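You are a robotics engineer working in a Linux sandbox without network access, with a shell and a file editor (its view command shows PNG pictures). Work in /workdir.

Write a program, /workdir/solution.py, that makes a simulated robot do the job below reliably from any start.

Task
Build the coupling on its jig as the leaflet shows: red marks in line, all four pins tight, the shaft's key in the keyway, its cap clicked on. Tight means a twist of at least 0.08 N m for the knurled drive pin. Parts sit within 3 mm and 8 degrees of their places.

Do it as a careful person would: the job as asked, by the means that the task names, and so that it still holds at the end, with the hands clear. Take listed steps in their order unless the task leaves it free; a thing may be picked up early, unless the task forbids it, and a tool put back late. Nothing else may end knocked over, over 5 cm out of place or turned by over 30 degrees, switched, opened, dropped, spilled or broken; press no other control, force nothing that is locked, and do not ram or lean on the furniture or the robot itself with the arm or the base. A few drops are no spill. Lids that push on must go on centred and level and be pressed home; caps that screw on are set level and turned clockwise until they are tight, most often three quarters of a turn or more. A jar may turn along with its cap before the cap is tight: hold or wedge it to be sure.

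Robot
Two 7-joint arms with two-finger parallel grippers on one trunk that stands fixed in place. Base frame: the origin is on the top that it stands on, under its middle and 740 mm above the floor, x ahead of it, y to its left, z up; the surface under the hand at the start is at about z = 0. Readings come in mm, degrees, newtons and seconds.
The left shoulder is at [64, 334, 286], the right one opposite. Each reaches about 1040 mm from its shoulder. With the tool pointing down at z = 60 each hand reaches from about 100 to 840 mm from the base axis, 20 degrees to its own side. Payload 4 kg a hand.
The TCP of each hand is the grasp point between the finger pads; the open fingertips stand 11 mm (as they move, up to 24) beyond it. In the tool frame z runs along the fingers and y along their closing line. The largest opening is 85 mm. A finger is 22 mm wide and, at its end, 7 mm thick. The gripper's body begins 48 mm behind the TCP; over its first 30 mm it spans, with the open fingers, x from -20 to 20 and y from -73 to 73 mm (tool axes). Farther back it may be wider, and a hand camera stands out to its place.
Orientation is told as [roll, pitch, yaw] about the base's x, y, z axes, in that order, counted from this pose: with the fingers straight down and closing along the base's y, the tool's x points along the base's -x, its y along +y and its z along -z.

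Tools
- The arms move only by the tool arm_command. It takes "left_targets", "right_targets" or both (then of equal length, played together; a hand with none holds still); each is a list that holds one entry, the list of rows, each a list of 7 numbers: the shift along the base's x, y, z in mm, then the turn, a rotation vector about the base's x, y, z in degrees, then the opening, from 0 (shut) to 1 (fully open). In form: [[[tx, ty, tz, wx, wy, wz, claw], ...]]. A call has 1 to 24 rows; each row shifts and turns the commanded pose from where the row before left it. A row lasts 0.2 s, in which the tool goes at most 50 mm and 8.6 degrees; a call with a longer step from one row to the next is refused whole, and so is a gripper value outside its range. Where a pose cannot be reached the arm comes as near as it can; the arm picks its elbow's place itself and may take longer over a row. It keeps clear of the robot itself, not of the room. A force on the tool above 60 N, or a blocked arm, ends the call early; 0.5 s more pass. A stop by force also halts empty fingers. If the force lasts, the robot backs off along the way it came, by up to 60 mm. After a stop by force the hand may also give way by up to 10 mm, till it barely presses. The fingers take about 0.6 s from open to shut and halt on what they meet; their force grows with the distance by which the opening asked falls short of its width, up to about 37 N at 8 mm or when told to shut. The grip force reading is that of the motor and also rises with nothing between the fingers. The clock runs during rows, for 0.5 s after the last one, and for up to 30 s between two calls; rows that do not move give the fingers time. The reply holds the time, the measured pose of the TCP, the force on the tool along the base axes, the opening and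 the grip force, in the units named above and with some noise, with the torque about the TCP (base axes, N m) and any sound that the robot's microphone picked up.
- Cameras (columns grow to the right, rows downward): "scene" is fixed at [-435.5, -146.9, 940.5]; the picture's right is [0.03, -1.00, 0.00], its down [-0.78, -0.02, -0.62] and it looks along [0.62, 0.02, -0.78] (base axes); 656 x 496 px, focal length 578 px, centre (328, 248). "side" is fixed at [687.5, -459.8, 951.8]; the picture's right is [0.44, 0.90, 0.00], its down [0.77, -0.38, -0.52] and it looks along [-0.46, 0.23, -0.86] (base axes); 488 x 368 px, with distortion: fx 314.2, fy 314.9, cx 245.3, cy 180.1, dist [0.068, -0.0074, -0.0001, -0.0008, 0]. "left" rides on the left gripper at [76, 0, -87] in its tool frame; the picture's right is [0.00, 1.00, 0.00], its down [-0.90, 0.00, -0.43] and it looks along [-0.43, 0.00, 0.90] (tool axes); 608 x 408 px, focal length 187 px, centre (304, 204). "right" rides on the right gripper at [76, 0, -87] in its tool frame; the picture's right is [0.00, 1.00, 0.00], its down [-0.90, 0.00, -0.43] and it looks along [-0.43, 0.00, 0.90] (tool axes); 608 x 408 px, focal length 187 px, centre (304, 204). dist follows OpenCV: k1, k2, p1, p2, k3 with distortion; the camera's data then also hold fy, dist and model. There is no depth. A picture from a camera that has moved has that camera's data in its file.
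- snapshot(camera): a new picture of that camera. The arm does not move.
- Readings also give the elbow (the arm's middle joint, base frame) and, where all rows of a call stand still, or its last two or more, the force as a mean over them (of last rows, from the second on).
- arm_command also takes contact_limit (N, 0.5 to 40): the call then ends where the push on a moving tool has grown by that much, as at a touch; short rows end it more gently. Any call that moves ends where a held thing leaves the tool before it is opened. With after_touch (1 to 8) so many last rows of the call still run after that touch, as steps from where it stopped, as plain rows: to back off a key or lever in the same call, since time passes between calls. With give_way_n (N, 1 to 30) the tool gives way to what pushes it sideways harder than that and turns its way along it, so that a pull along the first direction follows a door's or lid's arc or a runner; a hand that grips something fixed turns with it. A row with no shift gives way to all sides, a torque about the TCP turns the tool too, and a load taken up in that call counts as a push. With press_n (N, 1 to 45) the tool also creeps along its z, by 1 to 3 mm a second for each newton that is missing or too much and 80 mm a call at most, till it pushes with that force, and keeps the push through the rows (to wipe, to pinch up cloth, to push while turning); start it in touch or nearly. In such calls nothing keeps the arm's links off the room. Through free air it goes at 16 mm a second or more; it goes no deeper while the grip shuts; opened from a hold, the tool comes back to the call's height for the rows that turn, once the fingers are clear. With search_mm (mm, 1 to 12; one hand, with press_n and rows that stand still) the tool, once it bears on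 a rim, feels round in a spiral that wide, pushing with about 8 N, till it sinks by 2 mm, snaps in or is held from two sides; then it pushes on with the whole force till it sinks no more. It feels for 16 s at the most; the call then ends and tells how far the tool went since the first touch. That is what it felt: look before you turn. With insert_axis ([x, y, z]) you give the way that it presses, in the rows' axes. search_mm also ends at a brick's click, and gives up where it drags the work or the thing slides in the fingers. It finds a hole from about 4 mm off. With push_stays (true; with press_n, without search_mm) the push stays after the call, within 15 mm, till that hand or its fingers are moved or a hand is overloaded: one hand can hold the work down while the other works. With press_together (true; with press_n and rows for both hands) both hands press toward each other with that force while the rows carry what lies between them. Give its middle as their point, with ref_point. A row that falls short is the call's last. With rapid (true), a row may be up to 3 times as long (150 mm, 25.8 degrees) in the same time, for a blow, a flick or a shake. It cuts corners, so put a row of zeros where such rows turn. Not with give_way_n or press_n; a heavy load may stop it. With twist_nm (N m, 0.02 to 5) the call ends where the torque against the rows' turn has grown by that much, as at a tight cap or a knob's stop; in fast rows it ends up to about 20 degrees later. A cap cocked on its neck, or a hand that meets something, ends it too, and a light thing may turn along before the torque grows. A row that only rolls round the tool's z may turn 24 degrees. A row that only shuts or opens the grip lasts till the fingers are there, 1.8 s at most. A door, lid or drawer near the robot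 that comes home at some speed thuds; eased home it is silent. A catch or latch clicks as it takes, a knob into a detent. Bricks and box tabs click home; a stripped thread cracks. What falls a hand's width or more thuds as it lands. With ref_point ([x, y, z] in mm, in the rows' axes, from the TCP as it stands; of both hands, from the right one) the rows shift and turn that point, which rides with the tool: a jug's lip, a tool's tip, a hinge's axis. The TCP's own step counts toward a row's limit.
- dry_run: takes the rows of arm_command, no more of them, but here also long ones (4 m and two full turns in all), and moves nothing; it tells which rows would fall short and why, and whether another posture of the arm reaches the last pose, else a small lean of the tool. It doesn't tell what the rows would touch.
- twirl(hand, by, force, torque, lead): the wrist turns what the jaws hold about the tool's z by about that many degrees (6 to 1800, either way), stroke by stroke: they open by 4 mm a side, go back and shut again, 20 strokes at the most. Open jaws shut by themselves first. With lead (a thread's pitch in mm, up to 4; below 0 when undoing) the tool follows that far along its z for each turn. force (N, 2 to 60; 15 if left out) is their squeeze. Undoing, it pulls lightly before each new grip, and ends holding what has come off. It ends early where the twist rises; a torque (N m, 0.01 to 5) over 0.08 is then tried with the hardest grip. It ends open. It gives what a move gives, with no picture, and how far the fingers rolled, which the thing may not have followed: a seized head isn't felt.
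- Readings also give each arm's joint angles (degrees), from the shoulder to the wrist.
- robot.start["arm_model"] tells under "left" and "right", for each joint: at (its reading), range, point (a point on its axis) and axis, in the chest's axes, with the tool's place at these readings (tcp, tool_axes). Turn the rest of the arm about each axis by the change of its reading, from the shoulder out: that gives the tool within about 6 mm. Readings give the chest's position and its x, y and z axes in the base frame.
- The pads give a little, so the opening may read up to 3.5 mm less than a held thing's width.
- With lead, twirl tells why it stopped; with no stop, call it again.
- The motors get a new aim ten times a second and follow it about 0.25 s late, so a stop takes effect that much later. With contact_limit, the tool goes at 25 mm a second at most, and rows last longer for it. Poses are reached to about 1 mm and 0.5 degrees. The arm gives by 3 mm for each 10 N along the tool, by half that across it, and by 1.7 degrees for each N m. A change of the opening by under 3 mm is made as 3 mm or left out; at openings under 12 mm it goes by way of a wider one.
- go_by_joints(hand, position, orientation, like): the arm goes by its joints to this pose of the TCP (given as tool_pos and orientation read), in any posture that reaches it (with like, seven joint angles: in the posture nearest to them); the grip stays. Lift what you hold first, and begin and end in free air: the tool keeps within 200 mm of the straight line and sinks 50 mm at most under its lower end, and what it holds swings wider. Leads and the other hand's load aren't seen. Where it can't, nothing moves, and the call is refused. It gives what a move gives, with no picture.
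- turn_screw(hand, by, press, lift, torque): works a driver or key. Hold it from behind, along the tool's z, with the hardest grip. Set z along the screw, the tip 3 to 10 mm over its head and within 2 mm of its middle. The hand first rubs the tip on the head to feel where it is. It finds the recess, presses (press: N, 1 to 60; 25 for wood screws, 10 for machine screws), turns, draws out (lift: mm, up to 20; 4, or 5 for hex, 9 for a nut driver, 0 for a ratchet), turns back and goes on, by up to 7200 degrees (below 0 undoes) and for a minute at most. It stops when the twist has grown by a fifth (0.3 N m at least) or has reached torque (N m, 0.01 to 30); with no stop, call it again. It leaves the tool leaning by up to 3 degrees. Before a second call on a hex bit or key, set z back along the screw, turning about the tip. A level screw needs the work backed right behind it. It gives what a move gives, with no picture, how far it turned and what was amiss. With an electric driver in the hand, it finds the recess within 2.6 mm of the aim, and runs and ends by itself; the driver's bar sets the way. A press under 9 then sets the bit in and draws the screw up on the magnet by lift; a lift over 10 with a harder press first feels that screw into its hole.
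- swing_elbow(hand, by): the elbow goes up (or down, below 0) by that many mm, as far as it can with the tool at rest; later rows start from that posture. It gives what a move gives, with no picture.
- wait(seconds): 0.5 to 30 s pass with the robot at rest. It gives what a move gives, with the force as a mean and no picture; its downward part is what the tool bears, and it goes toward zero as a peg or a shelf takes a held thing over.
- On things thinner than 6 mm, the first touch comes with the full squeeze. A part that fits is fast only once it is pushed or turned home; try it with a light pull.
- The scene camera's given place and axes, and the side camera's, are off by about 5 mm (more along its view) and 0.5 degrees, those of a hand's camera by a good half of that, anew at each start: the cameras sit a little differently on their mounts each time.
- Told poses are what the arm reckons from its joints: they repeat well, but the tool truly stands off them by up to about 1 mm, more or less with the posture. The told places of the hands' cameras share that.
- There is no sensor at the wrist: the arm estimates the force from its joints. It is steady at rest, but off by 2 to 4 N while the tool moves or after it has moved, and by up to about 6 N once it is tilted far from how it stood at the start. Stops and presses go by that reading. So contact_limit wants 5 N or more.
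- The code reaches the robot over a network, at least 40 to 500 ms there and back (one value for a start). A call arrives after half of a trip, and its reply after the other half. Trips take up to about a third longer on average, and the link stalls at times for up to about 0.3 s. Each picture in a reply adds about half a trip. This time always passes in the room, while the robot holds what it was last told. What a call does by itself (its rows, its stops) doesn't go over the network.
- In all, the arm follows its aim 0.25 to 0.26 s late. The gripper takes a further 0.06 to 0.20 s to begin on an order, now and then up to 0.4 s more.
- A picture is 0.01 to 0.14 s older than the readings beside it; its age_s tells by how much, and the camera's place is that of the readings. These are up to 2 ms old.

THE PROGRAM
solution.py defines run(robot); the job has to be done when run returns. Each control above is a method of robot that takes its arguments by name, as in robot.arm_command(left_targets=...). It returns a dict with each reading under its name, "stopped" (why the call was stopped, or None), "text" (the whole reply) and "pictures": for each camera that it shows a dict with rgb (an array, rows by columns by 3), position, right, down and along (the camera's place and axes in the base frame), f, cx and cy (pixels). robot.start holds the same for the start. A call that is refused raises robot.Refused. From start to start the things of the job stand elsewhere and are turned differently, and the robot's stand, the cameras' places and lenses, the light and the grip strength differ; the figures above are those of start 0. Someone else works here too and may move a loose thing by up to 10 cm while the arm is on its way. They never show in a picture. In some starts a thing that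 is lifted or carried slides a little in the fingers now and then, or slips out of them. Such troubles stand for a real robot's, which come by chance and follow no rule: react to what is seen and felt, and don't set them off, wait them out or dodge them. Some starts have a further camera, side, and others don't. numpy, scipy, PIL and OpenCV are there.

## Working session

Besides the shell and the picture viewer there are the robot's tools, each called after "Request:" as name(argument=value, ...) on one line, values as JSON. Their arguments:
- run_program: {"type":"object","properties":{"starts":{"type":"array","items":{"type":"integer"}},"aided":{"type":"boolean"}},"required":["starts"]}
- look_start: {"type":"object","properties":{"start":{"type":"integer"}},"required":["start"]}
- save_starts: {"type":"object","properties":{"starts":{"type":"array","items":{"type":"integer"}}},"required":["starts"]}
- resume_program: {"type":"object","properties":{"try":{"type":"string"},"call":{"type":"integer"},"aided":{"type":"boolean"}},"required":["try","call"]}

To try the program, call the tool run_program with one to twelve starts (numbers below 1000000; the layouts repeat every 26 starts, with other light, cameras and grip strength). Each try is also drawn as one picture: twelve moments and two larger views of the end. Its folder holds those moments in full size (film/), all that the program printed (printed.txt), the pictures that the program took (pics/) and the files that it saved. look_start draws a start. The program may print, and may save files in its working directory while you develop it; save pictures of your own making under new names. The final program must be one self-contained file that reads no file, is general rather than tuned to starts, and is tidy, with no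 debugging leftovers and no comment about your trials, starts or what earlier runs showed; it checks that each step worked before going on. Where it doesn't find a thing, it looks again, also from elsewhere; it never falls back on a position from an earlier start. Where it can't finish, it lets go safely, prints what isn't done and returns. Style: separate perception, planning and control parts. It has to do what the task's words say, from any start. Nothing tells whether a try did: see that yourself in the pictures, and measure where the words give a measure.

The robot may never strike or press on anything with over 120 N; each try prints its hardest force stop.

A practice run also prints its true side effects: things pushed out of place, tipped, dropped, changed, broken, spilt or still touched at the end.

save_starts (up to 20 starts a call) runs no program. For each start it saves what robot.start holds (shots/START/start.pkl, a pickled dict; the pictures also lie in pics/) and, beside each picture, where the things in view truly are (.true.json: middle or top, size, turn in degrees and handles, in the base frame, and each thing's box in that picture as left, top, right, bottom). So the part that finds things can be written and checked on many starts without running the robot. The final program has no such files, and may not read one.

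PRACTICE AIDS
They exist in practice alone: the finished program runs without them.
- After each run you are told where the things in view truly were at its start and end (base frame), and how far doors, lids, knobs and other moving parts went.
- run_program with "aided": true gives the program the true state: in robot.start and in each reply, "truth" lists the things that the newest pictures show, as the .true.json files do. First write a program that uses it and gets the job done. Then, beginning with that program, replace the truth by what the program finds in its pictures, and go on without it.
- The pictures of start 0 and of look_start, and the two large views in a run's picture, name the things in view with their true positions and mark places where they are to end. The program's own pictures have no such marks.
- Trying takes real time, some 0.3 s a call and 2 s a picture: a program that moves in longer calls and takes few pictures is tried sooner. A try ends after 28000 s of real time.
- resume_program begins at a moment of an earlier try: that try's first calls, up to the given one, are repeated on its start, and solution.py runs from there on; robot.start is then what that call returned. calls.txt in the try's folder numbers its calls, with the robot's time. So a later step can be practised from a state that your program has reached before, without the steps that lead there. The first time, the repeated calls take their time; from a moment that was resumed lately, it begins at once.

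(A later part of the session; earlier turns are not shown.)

```bash
cd /workdir && cat src/80_job.py; cat tmp/dbg.py tmp/inj.py tmp/fake.py tmp/sub.py
```

```text
class Hands:
    """The handling of one part at a time: picking it up, fitting it, and putting it back if that fails."""

    TIGHTENING_TORQUE = 0.15
    THREAD_TURN = 900.0  # a pin turns at least so far before it is home
    STROKES = (60.0, 24.0)  # the shorter one is for tight spots
    TWIRL_TIPS = JIG_TOP + 42.2  # the fingertips' height on a pin's head: just above the hub

    def __init__(self, arms, eyes):
        self.arms, self.eyes, self.planner, self.station = arms, eyes, arms.planner, arms.planner.station

    # ---- picking up

    def aim_at(self, transfer):
        """Brings the hand near the part and looks. Gives the pose to grasp it from, or None if it has moved."""
        part, planned = transfer.part, Part(transfer.part.kind, transfer.start)
        self.arms.set_opening(transfer.side, transfer.opening)
        self.arms.travel(transfer.side, transfer.pick.joints)
        self.eyes.confirm(transfer.side, part)
        if np.linalg.norm(part.middle - planned.middle) > 4.0 or np.linalg.norm(turn_between(planned.pose, part.pose)) > 8.0:
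            return None
        return part.pose @ np.linalg.inv(planned.pose) @ transfer.pick.poses[3]

    def grasp(self, transfer, grasp):
        """Takes hold of the part; gives its pose in the hand, where the jaws have centred it."""
        arms, side, part = self.arms, transfer.side, transfer.part
        arms.move(side, backed_off(grasp, 30.0))
        arms.settle(side, backed_off(grasp, 30.0))
        if arms.feel_toward(side, grasp) < 2.5:
            arms.settle(side, grasp)
            arms.set_opening(side, 0.0)
            if self.holding(transfer):
                hold = np.linalg.inv(arms.pose(side)) @ part.pose
                return shifted(hold, (0.0, -apply(np.linalg.inv(arms.pose(side)), [grasp[:3, 3]])[0, 1], 0.0))
            arms.set_opening(side, transfer.opening)
        arms.move(side, backed_off(grasp, LOOK_DISTANCE))
        raise Trouble(f"the hand did not get hold of the {part.kind.name}")

    def holding(self, transfer):
        return -3.5 < self.arms.width(transfer.side) - transfer.width < 2.5

    def keep(self, transfer):
        if not self.holding(transfer):
            raise Trouble(f"the {transfer.part.kind.name} slipped in the fingers")

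    # ---- putting down

    def let_go(self, transfer):
        arms, side = self.arms, transfer.side
        arms.set_opening(side, min(arms.width(side), transfer.width + 3.0) + RELEASE_PLAY)
        arms.load[side] = np.zeros((0, 4))
        arms.move(side, backed_off(arms.pose(side), 50.0))

    def set_down(self, transfer, target):
        arms, side = self.arms, transfer.side
        arms.feel_toward(side, shifted(target, 12.0 * UP))
        arms.feel_toward(side, shifted(target, -0.5 * UP), 10.0, 6.0)
        if arms.width(side) < 4.0:
            raise Trouble(f"the {transfer.part.kind.name} slipped out of the hand")
        self.let_go(transfer)

    def insert(self, transfer, target):
        """Lowers the part into its seat, feeling for the hole if it meets the rim."""
        arms, side, seat = self.arms, transfer.side, transfer.seat
        depth = seat.entry - seat.short
        above = shifted(target, (depth + 4.0) * UP)

        def height():
            self.keep(transfer)
            return arms.pose(side)[2, 3] - target[2, 3]

        if arms.feel_toward(side, above) < 2.5:
            arms.settle(side, above)
            self.keep(transfer)
            arms.feel_toward(side, shifted(target, -0.7 * UP), 10.0, 6.0)
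        if height() > 2.5:
            arms.rows(side, np.zeros((8, 6)), press_n=9.0, insert_axis=[0, 0, -1], search_mm=5.0)
        if height() > (3.5 if transfer.part.kind is PIN else min(depth / 2, 8.0)):
            arms.move(side, shifted(arms.pose(side), (depth + HOVER_HEIGHT - height()) * UP), 40.0)
            raise Trouble(f"the {transfer.part.kind.name} did not go in")

    def click_on(self, side):
        """Presses the cap, which sits on the shaft, until it is heard to snap."""
        arms, start = self.arms, self.arms.pose(side)
        for depth in (5.0, 8.0, 11.0, None):
            if any("snap" in sound for sound in arms.sounds):
                push = max(arms.reading[f"{side}_wrist_force"][2] - 3.0, 0.0)
                arms.move(side, shifted(arms.pose(side), 0.3 * push * UP), 10.0)
                return
            if depth:
                arms.move(side, shifted(start, -depth * UP), 5.0, contact_limit=32.0)
        arms.move(side, shifted(start, (SEATS[CAP][1] + HOVER_HEIGHT) * UP), 40.0)
        raise Trouble("the cap did not click")

    def fit(self, transfer, hold, place):
        """Puts the held part, which hovers over its seat, into it."""
        arms, side, part = self.arms, transfer.side, transfer.part
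        base = self.eyes.see_coupling(side)
        seat = seat_on(base, part.kind, place)
        axes = base[:3, :3] @ self.station.jig[:3, :3].T @ transfer.place.poses[2][:3, :3]
        arms.sounds.clear()
        self.insert(transfer, make_pose(seat.pose[:3, 3] + seat.short * UP - axes @ hold[:3, 3], axes))
        if part.kind is CAP:
            self.click_on(side)
        self.let_go(transfer)
        part.pose = seated_pose(base, part.kind, place)
        part.fitted = part.kind is not FLANGE or self.eyes.marks_in_line([arms.look(side)], part)

    # ---- whole moves

    def carry_out(self, transfer, place=None):
        """Takes a part to a spot on the bench, or to that place on the jig."""
        arms, side, part = self.arms, transfer.side, transfer.part
        grasp = self.aim_at(transfer)
        if grasp is None:
            return
        hold = self.grasp(transfer, grasp)
        self.station.parts.remove(part)
        arms.load[side] = part_spheres(part.kind, hold)
        lifted = shifted(grasp, transfer.pick.poses[5][:3, 3] - transfer.pick.poses[4][:3, 3])
        posture, _ = self.planner.models[side].follow(self.planner.joints[side], lifted)
        path = arms.find_way(side, posture, transfer.place.joints)
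        if path is None:
            self.let_go(transfer)
            self.station.parts.append(part)
            raise Trouble(f"no clear way to carry the {part.kind.name}")
        try:
            arms.move(side, lifted)
            self.keep(transfer)
            arms.travel(side, transfer.place.joints, path)
            self.keep(transfer)
            if transfer.seat.on_bench:
                self.set_down(transfer, transfer.place.poses[2])
                part.pose = transfer.end
            else:
                self.fit(transfer, hold, place)
        except Trouble:
            self.take_back(transfer, hold, posture, grasp)
            raise
        self.station.parts.append(part)

    def take_back(self, transfer, hold, posture, grasp):
        """After a mishap: puts the part back where it was picked up, or else notes where it left the hand."""
        arms, side, part = self.arms, transfer.side, transfer.part
        arms.call("wait", seconds=0.5)
        if arms.width(side) > 4.0:
            with suppress(Trouble):
                arms.travel(side, posture)
                self.set_down(transfer, grasp)
                self.station.parts.append(part)
                return
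        if arms.width(side) > 4.0:
            lowest = (apply(arms.pose(side), arms.spheres(side)[:, :3])[:, 2] - arms.spheres(side)[:, 3]).min()
            arms.feel_toward(side, shifted(arms.pose(side), -lowest * UP))
        self.station.lost.append(Part(part.kind, arms.pose(side) @ hold))
        self.let_go(transfer)

    def stance_at(self, pin, stroke):
        """The best way for an arm to take a pin's head from above with room to roll by a stroke, or None."""
        width = 2 * PIN.radius
        grips = tool_pose((*pin.pose[:2, 3], self.TWIRL_TIPS + fingertip_reach(width)), np.arange(0.0, 360.0, 7.5))
        hand = hand_spheres(width + 10.0)
        swept = np.vstack([np.column_stack([hand[:, :3] @ turn.T, hand[:, 3]])
                           for turn in spin(2, np.linspace(-10.0, stroke + 5.0, 6))])
        poses = np.stack([backed_off(grips, 50.0), grips], 1)
        ways = [way for side in SIDES for way in self.planner.reach(side, poses, [hand, swept], [])]
        return min(ways, key=lambda way: way.cost + (way.joints[6] / 100) ** 2, default=None)

    def tighten(self, pin):
        """Turns a pin that stands in its hole until it is tight."""
        arms, width = self.arms, 2 * PIN.radius
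        for stroke in self.STROKES:
            way = self.stance_at(pin, stroke)
            if way:
                break
        else:
            raise Trouble("a pin is out of reach")
        side = way.side
        arms.set_opening(side, width + 10.0)
        arms.travel(side, way.joints)
        flange = Post(self.station.jig[:3, 3], FLANGE_RADIUS, JIG_TOP + 21.0, 0.0)
        share, pose = fit_edges([arms.look(side)], PIN, pin.pose, [flange], 3.0)
        if share > 0.3:
            pin.pose = pose
        tight = self.screw_in(side, pin, make_pose((*pin.pose[:2, 3], way.poses[1][2, 3]), way.poses[1][:3, :3]), stroke)
        arms.set_opening(side, width + 10.0)
        arms.move(side, backed_off(arms.pose(side), 50.0))
        if not tight:
            raise Trouble("a pin did not come tight")
        pin.pose = shifted(pin.pose, -SEATS[PIN][2] * UP)

    def screw_in(self, side, pin, grip, stroke):
        """Twirls a pin; tells whether its thread has run out and the twist reaches the torque on grip after grip."""
        arms, stops = self.arms, 0
        for _ in range(int(2400 / stroke)):
            if arms.feel_toward(side, grip) > 2.5:
                break
            reading = arms.call("twirl", hand=side, by=stroke, force=15, torque=self.TIGHTENING_TORQUE)
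            pin.turned += reading["fingers rolled"]
            if reading["stopped"] and "torque" not in reading["stopped"]:
                break
            stops = stops + 1 if reading["stopped"] else 0
            if stops >= (2 if pin.turned > self.THREAD_TURN else 5):
                return True
        return False


class Job:
    """The leaflet's steps in their order, each tried again after a fresh look if it goes wrong."""

    ATTEMPTS = 6

    def __init__(self, robot):
        self.station = Station()
        self.planner = Planner(robot.start, self.station)
        self.transfers = TransferPlanner(self.planner)
        self.arms = Arms(robot, self.planner)
        self.eyes = Eyes(self.arms)
        self.hands = Hands(self.arms, self.eyes)
        self.steps = [("find the jig", self.find_jig),
                      ("find the parts", self.eyes.take_stock),
                      ("make room", self.make_room),
                      *((f"put in bush {k}", self.fit, BUSH, k) for k in (1, 2, 3, 4)),
                      ("put in the spigot", self.fit, SPIGOT),
                      ("put on the spacer", self.fit, SPACER),
                      ("put on the flange, red marks in line", self.fit, FLANGE),
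                      *((f"put in pin {k}", self.fit, PIN, k) for k in (1, 2, 3, 4)),
                      *((f"tighten pin {k}", self.tighten, k) for k in (1, 2, 3, 4)),
                      ("put in the shaft, key in the keyway", self.fit, SHAFT),
                      ("click on the cap", self.fit, CAP)]

    def find_jig(self):
        self.eyes.find_station()
        self.planner.choose_rest()

    def make_room(self):
        """Brings into the open what is propped up, or what the hands could not get at beside the finished coupling."""
        for kind in (PIN, SHAFT, CAP) * 2:
            self.eyes.find_lost()
            for part in [p for p in self.station.loose(kind) if not p.at_rest or self.transfers.hemmed_in(p)]:
                seat = seat_on(self.station.jig, kind, self.station.free_places(kind)[0])
                transfer = self.transfers.choose([part], seat, lambda _: False)
                if transfer:
                    with suppress(Trouble):
                        self.hands.carry_out(transfer)

    def fit(self, kind, number=1):
        """Goes on until so many parts of a kind are on the jig."""
        station = self.station
        for _ in range(12):
            self.eyes.find_lost()
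            if len(station.fitted(kind)) >= number:
                return
            if kind in (PIN, SHAFT, CAP):
                self.fit(FLANGE)
            parts, place = station.loose(kind), station.free_places(kind)[0]
            if not parts:
                station.lost.append(Part(kind, station.jig))
                raise Trouble(f"no {kind.name} is in sight")
            known = kind is not SHAFT or not parts[0].at_rest or self.eyes.study_key(parts[0])
            transfer = self.transfers.choose(parts, seat_on(station.jig, kind, place), lambda part: known and part.at_rest)
            if transfer is None:
                station.lost.append(parts[0])
                raise Trouble(f"no way to bring a {kind.name} to its place")
            try:
                self.hands.carry_out(transfer, place)
            except Trouble:
                self.transfers.failed_grasps.append(transfer.pick.poses[3])
                raise
        raise Trouble(f"the {kind.name} did not get to its place")

    def tighten(self, number):
        self.hands.tighten(self.station.fitted(PIN)[number - 1])

    def attempt(self, name, action, *arguments):
        for _ in range(self.ATTEMPTS):
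            try:
                action(*arguments)
                return True
            except (Trouble, self.arms.robot.Refused) as trouble:
                print(f"{name}: {trouble}")
        return False

    def run(self):
        while self.steps and self.attempt(*self.steps[0]):
            self.steps.pop(0)
        for side in sorted(self.planner.rest, key=self.arms.resting.__contains__):
            self.attempt(f"clear the {side} hand", self.arms.rest, side)
        print("Not done: " + "; ".join(step[0] for step in self.steps) if self.steps else "The coupling is built.")


def run(robot):
    Job(robot).run()

import pickle, time, traceback, copy, sys
np.set_printoptions(precision=1,suppress=True,linewidth=200)
LOG=open('log.txt','w')
def log(*a): print(*a,file=LOG,flush=True)
def note(*a): print(*a);log(*a)
_call=Arms.call;NC=[0];TRUTH=[[]];KEEP=[]
def _logged(self,control,**a):
    side=a.get('hand') or ('left' if 'left_targets' in a else 'right')
    opt={k:v for k,v in a.items() if k not in('left_targets','right_targets','hand','position','orientation','like')}
    try: r=_call(self,control,**a)
    except self.robot.Refused as e: log('  REFUSED',control,e);raise
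    NC[0]+=1;extra=[l[:90] for l in r['text'].split('\n') if l and not l.startswith(('left','right','time_s','chest'))]
    log('  ',NC[0],r['time_s'],sys._getframe(2).f_code.co_name,control[:5],side[0],opt or '',*[r[side+'_'+k] for k in('tool_pos','wrist_force','grip_width')+(('orientation','ft_torque') if 'screw_in' in [sys._getframe(i).f_code.co_name for i in range(1,6)] else ())],extra or '')
    return r
Arms.call=_logged
def _look(self,camera):
    r=self.robot.snapshot(camera=camera);NC[0]+=1;TRUTH[0]=r.get('truth',[])
    v=self.view_of(camera,r['pictures'][camera]);v.n=NC[0];log('  ',NC[0],'look',camera,sys._getframe(1).f_code.co_name)
    st=self.planner.station
    KEEP.append(dict(n=NC[0],width=self.width(camera),by=sys._getframe(1).f_code.co_name,cam=camera,pic={k:(cv2.imencode('.png',np.ascontiguousarray(x[...,:3]))[1].tobytes() if k=='rgb' else x) for k,x in r['pictures'][camera].items()},fix=self.camera_fix.get(camera),tool=self.pose(camera) if camera in SIDES else None,truth=TRUTH[0],
      sph=self.planner.robot_spheres({s:self.spheres(s) for s in SIDES}).astype(np.float32),jig=st.jig,leaflet=st.leaflet,wall=st.wall,parts=[(p.kind.name,p.pose,p.fitted) for p in st.parts]))
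    return v
Arms.look=_look
TN={'bush':'bush','spigot':'spigot','spacer':'spacer','flange':'flange','pin':'drive pin','shaft':'keyed shaft','cap':'cap'}
def true_near(kind,p):
    T=[t for t in TRUTH[0] if TN[kind.name] in t['name'] and 'box' not in t['name']]
    return min(T,key=lambda t:np.linalg.norm(t['centre']-p)) if T else None
def against_truth(p):
    t=true_near(p.kind,p.middle)
    return f"err {(p.middle-t['centre']).round(1)} tilt {round(p.tilt)}/{t['tilt']}"+(f" yaw {round(wrap(t['yaw']-90-azimuth_of(p.pose[:3,0])))}" if p.kind.keyed and p.tilt<10 else '') if t else 'no truth'
_see=Eyes.see_coupling;HELD=[None]
def _seec(self,side):
    r=_see(self,side);t,hold=HELD[0];log('     in hand',against_truth(Part(t.part.kind,self.arms.pose(side)@hold)),'base',r[:2,3],round(azimuth_of(r[:3,0]),1));return r
Eyes.see_coupling=_seec
_gr=Hands.grasp
def _grasp(self,t,g):
    h=_gr(self,t,g);HELD[0]=t,h
    DROP[0]=None
    if RNG[0].random()<INJECT.get(t.part.kind.name,0) and DROPPED[0]<MAXDROPS: DROP[0]=RNG[0].random()**DROPBIAS
    return h
Hands.grasp=_grasp
INJECT={};DROP=[None];RNG=[np.random.default_rng(0)];DROPPED=[0];MAXDROPS=6;DROPBIAS=.5
_ta=Arms._travel_alone
def _travel(self,side,goal,path=None):
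    if DROP[0] is None or not len(self.load[side]) or not path: return _ta(self,side,goal,path)
    Q=np.array([self.planner.joints[side],*path]);L=np.r_[0,np.cumsum(np.abs(np.diff(Q,axis=0)).max(1))];x=min(DROP[0]*1.15,1)*L[-1];DROP[0]=None;DROPPED[0]+=1
    for q in [*Q[1:][L[1:]<x],np.array([np.interp(x,L,c) for c in Q.T])]: self._swing(side,q)
    self.set_opening(side,self.width(side)+8);self.call('wait',seconds=1.);self.set_opening(side,0)
    p=Part(HELD[0][0].part.kind,self.pose(side)@HELD[0][1])
    raise Trouble(f'INJECTED drop at {p.middle.round()} tilt {round(p.tilt)} from jig {round(np.linalg.norm((p.middle-self.planner.station.jig[:3,3])[:2]))}')
Arms._travel_alone=_travel
_fs=fit_stray
def fit_stray(views,kind,place,reach,solids):
    t=time.time();s,p=_fs(views,kind,place,reach,solids);log('     stray',kind.name,'at',place,[v.n for v in views],'sure %.2f'%s,p.middle,against_truth(p),'%.0fs'%(time.time()-t));return s,p
_us=unexplained_spots
def unexplained_spots(*a):
    r=_us(*a);log('     spots',r);return r
def shows_in_seat(views,part,solids,_f=shows_in_seat):
    r=_f(views,part,solids);log('     seat',part.kind.name,'%.2f'%fit_edges(views,part.kind,part.pose,solids,1.0)[0],r,against_truth(part));return r
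def refine_part(views,part,solids,_f=refine_part):
    r=_f(views,part,solids)
    if sys._getframe(1).f_code.co_name!='list_parts': log('     refine',part.kind.name,'%.2f'%r,against_truth(part))
    return r
_co=Hands.carry_out
def _carry(self,t,*a):
    lean=lambda T:round(np.degrees(np.arctan2(T[2,0],-T[2,2])))
    log('TRANSFER',t.part.kind.name,t.part.middle,t.pick.side,'stage' if t.seat.on_bench else '',lean(t.pick.poses[0]),lean(t.place.poses[0]),t.width,t.opening,round(t.cost,1),t.pick.joints,t.place.joints)
    return _co(self,t,*a)
Hands.carry_out=_carry
_att=Job.attempt
def _attempt(self,name,*a):
    log('STEP',name,'after call',NC[0]);st=self.station
    pickle.dump(dict(left=len(self.steps),station=(st.jig,st.leaflet,st.wall,[(p.kind.name,p.pose,p.fitted) for p in st.parts],st.surveyed),fix=self.arms.camera_fix,seen=self.eyes.jig_as_seen,rest=self.planner.rest,resting=self.arms.resting,opening=self.arms.opening,
       start={k:({c:{'position':p['position']} for c,p in v.items()} if k=='pictures' else v) for k,v in self.start.items() if k!='truth'}),open('state_%d.pkl'%NC[0],'wb'))
    return _att(self,name,*a)
Job.attempt=_attempt
_print=print
def print(*a,**k):
    _print(*a,**k)
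    if 'file' not in k: _print('>>',*a,file=LOG,flush=True)
def note(*a): print(*a)
RESUME=None
def run(robot):
    RNG[0]=np.random.default_rng(int(robot.start['pictures']['scene']['rgb'].sum()))
    try:
        if RESUME:
            import base64
            S=pickle.loads(base64.b64decode(RESUME[1]));now=robot.start;robot.start=S['start'];job=Job(robot);robot.start=now;st=job.station;NC[0]=RESUME[0]
            st.jig,st.leaflet,st.wall,P,st.surveyed=S['station'];st.parts=[Part([k for k in KINDS if k.name==n][0],p,f) for n,p,f in P]
            job.arms.camera_fix,job.eyes.jig_as_seen,job.planner.rest,job.arms.resting,job.arms.opening=S['fix'],S['seen'],S['rest'],S['resting'],S['opening']
            job.steps=job.steps[-S['left']:];job.start=S['start'];job.arms.call('wait',seconds=0.5)
        else: job=Job(robot);job.start=dict(robot.start)
        job.run()
    except Exception: print(traceback.format_exc())
    pickle.dump(KEEP,open('keep.pkl','wb'))
INJECT=dict(bush=.4,spigot=.7,spacer=.7,flange=.6,pin=.3,shaft=.7,cap=.7);MAXDROPS=9
exec(open('/workdir/tmp/lib.py').read())
JIGS=pickle.load(open('/workdir/tmp/jigs.pkl','rb'))
NAMES={'buffer bush':BUSH,'centring spigot':SPIGOT,'bronze spacer':SPACER,'coupling flange':FLANGE,'keyed shaft':SHAFT,'shaft cap':CAP,'knurled drive pin':PIN}
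def true_parts(T,n=None):
    out=[]
    for t in T:
        k=NAMES.get(t['name'])
        if not k: continue
        c=np.array(t['centre'],float)
        if t['tilt']>45:
            P=lying_pose(k,c,t['yaw'] if n is None else pickle.load(open('/workdir/tmp/ph.pkl','rb'))[n,tuple(c)],90-t['tilt'])
            if t['tilt']==90:P[2,3]=k.radius
        else: P=upright(c-UP*k.length/2,t['yaw']-90)
        out.append(Part(k,P))
    return out
class Fake:
    class Refused(Exception): pass
    def __init__(s,n):
        s.start=load(n);s.r=dict(s.start);s.m={k:ArmModel(s.start,k) for k in SIDES};s.calls=0
    def set(s,side,q):
        T=s.m[side].forward(q);s.r=dict(s.r)
        s.r[side+'_joint angles']=q.tolist();s.r[side+'_tool_pos']=T[:3,3].tolist();s.r[side+'_orientation']=Rotation.from_matrix(T[:3,:3]@TOOL_DOWN).as_euler('xyz',degrees=True).tolist();s.calls+=1
        return s.r
    def go_by_joints(s,hand,position,orientation,like):
        s.r['time_s']+=1.2+np.abs(np.subtract(like,s.r[hand+'_joint angles'])).max()/20
        return s.set(hand,np.array(like))
def world(n):
    R=Fake(n);st=Station();st.jig,st.leaflet=JIGS[n];st.wall=528.
    pl=Planner(R.start,st);ar=Arms(R,pl);pl.choose_rest();return R,st,pl,ar
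DATA={0:'007',14:'007',3:'008',6:'008',9:'008',17:'008',22:'008',24:'008'}
def data(n):
    out,jig,leaf,wall,fix,T=pickle.load(open(f'/workdir/runs/{DATA[n]}_start{n}/out.pkl','rb'))
    st=Station(jig,leaf,wall);V=[]
    for tag,cam,pic,sph,q in out:
        v=View(cam,pic,sph);v.pose=v.told@fix.get(cam,np.eye(4));v.hide_block(planner_of(st).leaflet(5.));v.tag=tag;V.append(v)
    return st,V,T
def crop(v,X,half=36,scale=4,g=.7):
    u=v.project(np.array([X],float))[0];M=np.array([[1/scale,0,u[0]-half],[0,1/scale,u[1]-half]])
    im=cv2.warpAffine(v.rgb,M,(2*half*scale,2*half*scale),flags=cv2.INTER_CUBIC|cv2.WARP_INVERSE_MAP)
    return gamma(np.clip(im,0,255),g).copy(),lambda P:(P-(u-half))*scale
def data2(n):
    st,V,T=data(n)
    import os
    f=f'/workdir/tmp/fix{n}.pkl'
    if not os.path.exists(f): pickle.dump({side:calibrate_camera([v for v in V if v.tag=='survey' and v.name==side][:7],st.jig)[0] for side in SIDES},open(f,'wb'))
    F=pickle.load(open(f,'rb'))
    for v in V: v.pose=v.told@F.get(v.name,np.eye(4))
    return st,V,T
KN={k.name:k for k in KINDS}
def kept(run):
    out=[]
    for d in pickle.load(open(f'/workdir/runs/{run}/keep.pkl','rb')):
        d['pic']['rgb']=cv2.imdecode(np.frombuffer(d['pic']['rgb'],np.uint8),1);out.append(d)
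    return out
def view_of(d):
    v=View(d['cam'],d['pic'],d['sph'].astype(float))
    if d['fix'] is not None: v.pose=v.told@d['fix']
    st=Station(d['jig'],d['leaflet'],d['wall'],[Part(KN[n],p,f) for n,p,f in d['parts']])
    if st.leaflet is not None: v.hide_block(planner_of(st).leaflet(5.))
    return v,st
def draw(im,v,P,col=(0,255,0),sc=1,closed=True):
    cv2.polylines(im,[np.round(((v.project(np.array(P,float))+.5)*sc-.5)*8).astype(np.int32)],closed,col,1,cv2.LINE_AA,3)

def planner_of(st):
    pl=Planner.__new__(Planner);pl.station=st;return pl
def sub(p,*pairs):
    s=open('/workdir/'+p).read()
    for a,b in pairs:
        assert s.count(a)==1,(p,a,s.count(a))
        s=s.replace(a,b)
    open('/workdir/'+p,'w').write(s)
```

```bash
cd /workdir && cat tmp/t32.py tmp/t33.py tmp/t34.py tmp/stray.py tmp/lib.py; ls runs | tail -30; ls runs/024_start3 | head -40
```

```text
exec(open('/workdir/tmp/stray.py').read())
K=[d for d in kept('024_start3') if d['by']=='confirm' and d['n']>491][:12]
ims=[]
for d in K:
    v,st=view_of(d);t=[t for t in d['truth'] if 'keyed' in t['name']][0];sh=st.loose(SHAFT)[0]
    P=upright(np.array(t['centre'])-38*UP,t['yaw']-90);S=planner_of(st).known_solids([sh]);s,p=key_at_foot([v],P,S)
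    print(d['n'],'cam az rel key',round(wrap(azimuth_of(v.pose[:3,3]-P[:3,3])-t['yaw']+90)),'elev',round(np.degrees(np.arcsin(unit(v.pose[:3,3]-P[:3,3]-14*UP)[2]))),'score %.2f'%s,round(wrap(azimuth_of(p[:3,0])-t['yaw']+90)))
    ims.append(crop(v,P[:3,3]+30*UP,45,2,1.)[0])
while len(ims)<12: ims.append(ims[0]*0)
cv2.imwrite('tmp/o.png',np.vstack([np.hstack(ims[:6]),np.hstack(ims[6:])])[...,::-1].astype(np.uint8))
exec(open('/workdir/tmp/fake.py').read())
def setup(run,n,call):
    d=[d for d in kept(run) if d['n']<=call][-1];R,st,pl,ar=world(n);_,s=view_of(d);st.parts=s.parts;st.surveyed=True;return st,pl,TransferPlanner(pl),d
if __name__=='__main__':
    st,pl,tp,d=setup('024_start3',3,585);p=st.loose(SHAFT)[0];print(d['n'],d['by'],p.middle,p.tilt)
    p.pose=Part(SHAFT,upright(p.middle*(1,1,0))).reversed().pose
    t=time.time();x=tp.laid_down(p);print(x and x.cost,time.time()-t)
    spot=tp.free_spots(p)[0];seat=Seat(lying_pose(SHAFT, spot + 10 * UP, 0.0), on_bench=True)
    for g in grips_for(p):
        hold=np.linalg.inv(g.poses[0])@p.pose;tool=seated_poses(seat,SHAFT,hold)[0]@np.linalg.inv(hold);print(round(g.cost*8),tool[:3,2],tool[:3,1],tool[2,3])
__name__='x';exec(open('/workdir/tmp/t33.py').read())
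st,pl,tp,d=setup('024_start3',3,591);p=st.loose(SHAFT)[0];print(d['n'],d['by'],p.middle,p.tilt)
spots=tp.free_spots(p);print(spots[:3]);seat=Seat(lying_pose(SHAFT, spots[0] + 10 * UP, 0.0), on_bench=True)
for g in grips_for(p)[3:]:
  for side in SIDES:
    P=tp.picks(side,p,g,40.);n=None
    if P:
        hold=np.linalg.inv(g.poses[P[0].index])@p.pose;tools=seated_poses(seat,SHAFT,hold)@np.linalg.inv(hold);n=len(tp.places(side,p,seat,tools,hold,20.,P[0].joints))
        n=n,[round(pl.hand_gap(tools[:1],hand_spheres(w),[FLOOR])[0],1) for w in (20,29)]
    print(round(g.cost*8),side,len(P),n)
st,pl,tp,d=setup('024_start6',6,321)
for p in st.loose(PIN): print(p.middle,p.tilt,p.at_rest,azimuth_of(p.pose[:3,2]),apply(np.linalg.inv(st.jig),[p.point(0),p.point(60)]),tp.lift_of(p),[sum(len(tp.picks(s,p,g,g.width+pl_)) for g in grips_for(p) for s in SIDES) for pl_ in (20,7)])
exec(open('/workdir/tmp/fake.py').read())
def overlay(views,part,count=6,half=30,scale=3):
    ims=[]
    for v in views[:count]:
        px=v.lens[0,0]/np.linalg.norm(part.middle-v.pose[:3,3]);h=int(px*(np.hypot(part.kind.radius,part.kind.length/2)+8));sc=max(1,round(90/h))
        im,f=crop(v,part.middle,h,sc,.8);pts,_=outline(part.kind,apply(np.linalg.inv(part.pose),[v.pose[:3,3]])[0])
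        for u in f(v.project(apply(part.pose,pts))): cv2.circle(im,tuple(np.round(u).astype(int)),1 if sc>2 else 0,(0,255,0),-1)
        ims.append(cv2.resize(im,(170,170),interpolation=cv2.INTER_AREA))
    while len(ims)<count: ims.append(ims[0]*0)
    return np.hstack(ims)
import sys,glob,time; sys.path.insert(0,'/workdir')
from util import *
for _f in sorted(glob.glob('/workdir/src/[0-8]*.py')): exec(compile(open(_f).read(),_f,'exec'))
np.set_printoptions(precision=2,suppress=True,linewidth=170)
019_start7
019_start8
020_start11
020_start12
020_start13
020_start9
021_start114
021_start115
021_start116
021_start117
022_start11
022_start14
023_start11
023_start15
023_start16
023_start17
023_start18
023_start20
023_start21
023_start22
023_start23
023_start24
023_start25
023_start6
024_start17
024_start2
024_start24
024_start25
024_start3
024_start6
calls.txt
film
film.png
keep.pkl
log.txt
pics
printed.txt
solution.py
state_0.pkl
state_1046.pkl
state_1048.pkl
state_107.pkl
state_124.pkl
state_145.pkl
state_161.pkl
state_187.pkl
state_206.pkl
state_228.pkl
state_272.pkl
state_313.pkl
state_358.pkl
state_403.pkl
state_448.pkl
state_491.pkl
state_52.pkl
state_70.pkl
state_88.pkl
```

```bash
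cd /workdir && awk '/STEP put in the shaft/,0' runs/024_start3/log.txt | cut -c1-200 | grep -v "go_by" | head -170
```

```text
STEP put in the shaft, key in the keyway after call 491
   493 look left confirm
     refine shaft 0.71 err [ 2.1 -0.3  0. ] tilt 0/0 yaw -167
   495 look left confirm
     refine shaft 0.57 err [ 0.6 -0.7  0. ] tilt 0/0 yaw -167
   497 look left confirm
     refine shaft 0.40 err [ 2.7 -0.8  0. ] tilt 0/0 yaw -167
     refine shaft 0.42 err [ 2.5 -0.7  0. ] tilt 0/0 yaw -167
     refine shaft 0.27 err [-31.8 -36.8   0. ] tilt 0/0 yaw -167
     refine shaft 0.20 err [-66.9   2.    0. ] tilt 0/0 yaw -167
     refine shaft 0.11 err [-88.5  19.2   0. ] tilt 0/0 yaw -167
   499 look left confirm
     refine shaft 0.62 err [ 1.6 -0.1  0. ] tilt 0/0 yaw -167
   501 look left confirm
     refine shaft 0.47 err [ 0.5 -0.   0. ] tilt 0/0 yaw -167
     refine shaft 0.53 err [ 0.5 -0.   0. ] tilt 0/0 yaw -167
     refine shaft 0.21 err [ -4.8 -48.2   0. ] tilt 0/0 yaw -167
   503 look left confirm
     refine shaft 0.69 err [ 2.1 -1.2  0. ] tilt 0/0 yaw -167
TRANSFER shaft [ 251.1 -143.2   38. ] left stage 0 0 20.0 40.0 0.4 [ 67.8  36.8   0.   88.    0.   55.3 -75.3] [ 58.6  33.6   0.  104.2   0.   42.3 -96.1]
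   504 1622.8 set_opening arm_c l  [249.5, -109.7, 134.7] [-2.2, -0.1, -1.9] 40.1 
   506 look left confirm
     refine shaft 0.69 err [ 2.  -0.3  0. ] tilt 0/0 yaw -167
   507 1628.6 move arm_c l  [250.5, -141.7, 103.5] [-3.8, -0.7, -0.3] 40.1 
   508 1629.7 move arm_c l  [251.3, -142.3, 104.4] [-2.3, -0.3, -1.1] 40.1 
   509 1632.0 move arm_c l {'contact_limit': 7.0} [250.7, -142.2, 74.4] [-3.2, -3.0, -1.0] 40.1 
   510 1633.5 set_opening arm_c l  [250.6, -142.2, 74.5] [-3.1, -1.6, -1.3] 20.1 
   511 1635.5 move arm_c l  [251.2, -143.0, 94.8] [-2.7, 0.7, -1.5] 19.7 
   513 1638.5 move arm_c l {'contact_limit': 7.0} [290.1, -50.1, 94.9] [-3.8, -0.2, -0.5] 19.7 ['stopped in row 3 (left hand): the force on the tool changed by as much as was asked; the c']
   514 1639.7 move arm_c l {'contact_limit': 7.0} [289.9, -49.8, 94.9] [-4.9, -0.3, -1.1] 19.7 ['stopped in row 3 (left hand): the force on the tool changed by as much as was asked; the c']
   515 1641.2 move arm_c l {'contact_limit': 6.0} [289.9, -49.8, 94.9] [-3.9, -1.0, -1.7] 19.7 ['stopped in row 4 (left hand): the force on the tool changed by as much as was asked; the c']
   516 1642.7 move arm_c l {'contact_limit': 6.0} [289.9, -49.8, 94.9] [-4.0, -1.2, -1.8] 19.7 ['stopped in row 4 (left hand): the force on the tool changed by as much as was asked; the c']
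   517 1643.9 set_opening arm_c l  [289.9, -49.8, 94.8] [-4.3, -1.3, -2.0] 29.2 
   518 1645.4 move arm_c l  [290.1, -50.1, 144.9] [-2.2, -0.2, -2.4] 29.2 
   520 look left confirm
     refine shaft 0.55 err [0.5 0.9 0. ] tilt 0/0 yaw -161
     refine shaft 0.63 err [0.7 0.9 0. ] tilt 0/0 yaw -131
     refine shaft 0.18 err [  17.4 -113.5    0. ] tilt 0/0 yaw -131
     refine shaft 0.10 err [ 109. -117.    0.] tilt 0/0 yaw -131
     refine shaft 0.26 err [-85.  -38.3   0. ] tilt 0/0 yaw -131
   522 look left confirm
     refine shaft 0.49 err [1.4 0.9 0. ] tilt 0/0 yaw -161
     refine shaft 0.56 err [1.5 0.8 0. ] tilt 0/0 yaw -131
     refine shaft 0.16 err [-58.1 -97.6   0. ] tilt 0/0 yaw -131
     refine shaft 0.16 err [-104.8  -70.3    0. ] tilt 0/0 yaw -131
     refine shaft 0.13 err [-116.2  -42.9    0. ] tilt 0/0 yaw -131
   524 look left confirm
     refine shaft 0.76 err [0.8 1.4 0. ] tilt 0/0 yaw -161
TRANSFER shaft [290.8 -47.6  38. ] left  0 0 20.0 40.0 1.2 [ 58.4  29.5   0.  102.    0.   48.5  66.2] [65.1 53.7  0.  42.3  0.  84.  62.3]
   525 1668.1 set_opening arm_c l  [274.8, -76.4, 135.5] [-3.3, -2.3, -2.9] 40.1 
   527 look left confirm
     refine shaft 0.85 err [0.6 1.2 0. ] tilt 0/0 yaw 1
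   528 1671.8 move arm_c l  [290.4, -47.9, 103.9] [-3.1, -1.7, -1.7] 40.1 
   529 1674.1 move arm_c l {'contact_limit': 7.0} [290.3, -47.7, 74.3] [-2.6, -0.3, -1.9] 40.1 
   530 1675.5 set_opening arm_c l  [290.3, -47.9, 74.6] [-2.8, -0.1, -1.4] 19.7 
   531 1690.9 move arm_c l  [290.3, -47.7, 94.7] [-2.0, -1.5, -4.1] 19.7 
   534 1696.2 carry_out wait r {'seconds': 0.5} [-221.0, -567.6, 447.5] [0.2, 0.2, -0.1] 69.4 
   535 1697.3 set_opening arm_c l  [389.1, -175.9, 194.4] [-1.8, -0.7, -3.0] 9.9 
   536 1699.0 move arm_c l  [389.1, -175.7, 244.5] [-2.8, -2.1, -3.3] 9.9 
>> put in the shaft, key in the keyway: the left arm was stopped on its way: stopped (left hand): the held thing left the tool; the commanded pose is now the measured one
   538 look left look_from
   540 look left look_from
   542 look left look_from
   544 look left look_from
     seat shaft 0.16 False err [ -53.8 -144.9  109.3] tilt 0/90 yaw -89
   546 look left look_from
   548 look left look_from
   550 look left look_from
   552 look left look_from
     spots [array([ 396.5, -126. ,    0. ]), array([ 345.5, -339. ,    0. ]), array([ 417.5, -435. ,    0. ])]
   554 look left look_from
   556 look left look_from
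   558 look left look_from
   560 look left look_from
     stray shaft at [ 396.5 -126.    26. ] [554, 556, 558, 560] sure 0.51 [ 386.2 -117.9   10.8] err [ 0.2 -0.9  1.8] tilt 91/90 4s
     refine shaft 0.54 err [ 0.3 -0.8  1. ] tilt 90/90
>> The shaft was found again.
TRANSFER shaft [ 386.3 -117.8   10. ] right stage 45 -45 20.0 40.0 1.8 [  0.6  54.4   0.   86.1 -30.4  77.1 153. ] [ 66.3  44.9   0.  104.5  41.2  65.4  28.3]
   561 1782.9 set_opening arm_c r  [-221.0, -567.6, 447.5] [0.1, 0.1, -0.1] 40.1 
   565 look right confirm
     refine shaft 0.44 err [ 0.5 -1.9  1. ] tilt 90/90
     refine shaft 0.16 err [ 30.6 -34.4  29. ] tilt 0/90 yaw 136
     refine shaft 0.21 err [ 19.7 -14.   29. ] tilt 0/90 yaw 136
     refine shaft 0.22 err [-112.7  -75.3   29. ] tilt 0/90 yaw 136
     refine shaft 0.15 err [-15.8 -62.8  29. ] tilt 0/90 yaw 136
   566 1798.0 move arm_c r  [429.3, -158.8, 47.8] [0.1, 0.6, -1.1] 40.1 
   567 1799.2 move arm_c r  [428.4, -158.0, 48.7] [0.0, 0.1, -1.2] 40.1 
   568 1801.7 move arm_c r {'contact_limit': 7.0} [412.9, -143.7, 26.5] [-1.1, 1.5, 0.0] 40.1 
   569 1802.9 move arm_c r  [413.4, -143.8, 28.1] [-0.9, 2.2, 0.1] 40.1 
   570 1804.3 set_opening arm_c r  [413.3, -143.9, 28.1] [-1.2, 2.1, 0.2] 22.1 
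   571 1807.6 move arm_c r  [413.7, -143.7, 46.4] [-0.3, 2.2, -3.1] 22.1 
   575 1817.6 move arm_c r {'contact_limit': 7.0} [365.2, -92.1, 85.8] [0.9, 2.5, -1.0] 22.1 
   576 1819.8 move arm_c r {'contact_limit': 6.0} [365.5, -92.7, 77.6] [0.4, 2.1, 0.5] 22.1 ['stopped in row 8 (right hand): the force on the tool changed by as much as was asked; the ']
   577 1821.3 move arm_c r {'contact_limit': 6.0} [365.3, -92.3, 77.5] [0.3, 1.9, 1.1] 22.1 ['stopped in row 4 (right hand): the force on the tool changed by as much as was asked; the ']
   578 1822.7 set_opening arm_c r  [365.3, -92.3, 77.4] [0.2, 1.9, 0.6] 31.3 
   579 1824.3 move arm_c r  [345.1, -63.0, 112.6] [0.1, 0.2, 1.2] 31.3 
   581 look right confirm
     refine shaft 0.60 err [-1.6 -0.3  0. ] tilt 0/180 yaw 59
   587 look left confirm
     refine shaft 0.42 err [-0.3  1.7  0. ] tilt 0/180 yaw 59
   589 look left confirm
     refine shaft 0.68 err [-2.2 -0.   0. ] tilt 0/180 yaw 59
   591 look left confirm
     refine shaft 0.71 err [-2.7  0.8  0. ] tilt 180/180
>> put in the shaft, key in the keyway: no way to bring a shaft to its place
   593 look left look_from
   595 look left look_from
   597 look left look_from
   599 look left look_from
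     spots [array([ 409.8, -275.7,    0. ]), array([ 250.8, -254.7,    0. ]), array([ 379.8, -113.7,    0. ])]
   603 look right look_from
   605 look right look_from
   608 look right look_from
   611 look right look_from
     stray shaft at [ 409.8 -275.7   26. ] [603, 605, 608, 611] sure 0.07 [ 389.2 -298.7   43.4] err [  11.2 -191.7    5.4] tilt 152/180 4s
   616 look left look_from
   619 look left look_from
   622 look left look_from
   624 look left look_from
     stray shaft at [ 250.8 -254.7   26. ] [616, 619, 622, 624] sure 0.06 [ 266.3 -256.2   45.3] err [-111.7 -149.2    7.3] tilt 178/180 5s
   628 look left look_from
   630 look left look_from
   632 look left look_from
   634 look left look_from
     stray shaft at [ 379.8 -113.7   26. ] [628, 630, 632, 634] sure 0.05 [ 380.1 -117.5   47.5] err [  2.1 -10.5   9.5] tilt 22/180 4s
   638 look right look_from
   640 look right look_from
   642 look right look_from
   644 look right look_from
   648 look left look_from
   651 look left look_from
   654 look left look_from
   656 look left look_from
     spots [array([247.8, 324.3,   0. ]), array([292.8, 282.3,   0. ]), array([ 409.8, -272.7,    0. ])]
   660 look right look_from
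   662 look right look_from
   664 look right look_from
   666 look right look_from
   668 look right look_from
   670 look right look_from
   674 look left look_from
   676 look left look_from
   678 look left look_from
   680 look left look_from
   684 look left look_from
   688 look left look_from
   692 look left look_from
   694 look left look_from
   696 look left look_from
     spots [array([235.8, 333.3,   0. ]), array([1081.8, -518.7,    0. ]), array([280.8, 291.3,   0. ])]
>> The shaft was not found.
>> put in the shaft, key in the keyway: no shaft is in sight
   698 look left look_from
   700 look left look_from
   702 look left look_from
   704 look left look_from
     seat shaft 0.24 False err [ -45.8 -154.9   80.3] tilt 0/180 yaw -46
   709 look right look_from
   713 look left look_from
   715 look left look_from
   717 look left look_from
     spots [array([ 343. , -338.6,    0. ]), array([382. , -89.6,   0. ]), array([  73. , -479.6,    0. ])]
   722 look right look_from
   725 look right look_from
   728 look right look_from
   731 look right look_from
     stray shaft at [ 343.  -338.6   26. ] [722, 725, 728, 731] sure 0.04 [ 331.1 -322.8   50.4] err [ -46.9 -215.8   12.4] tilt 62/180 4s
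   734 look right look_from
   736 look right look_from
   738 look right look_from
```

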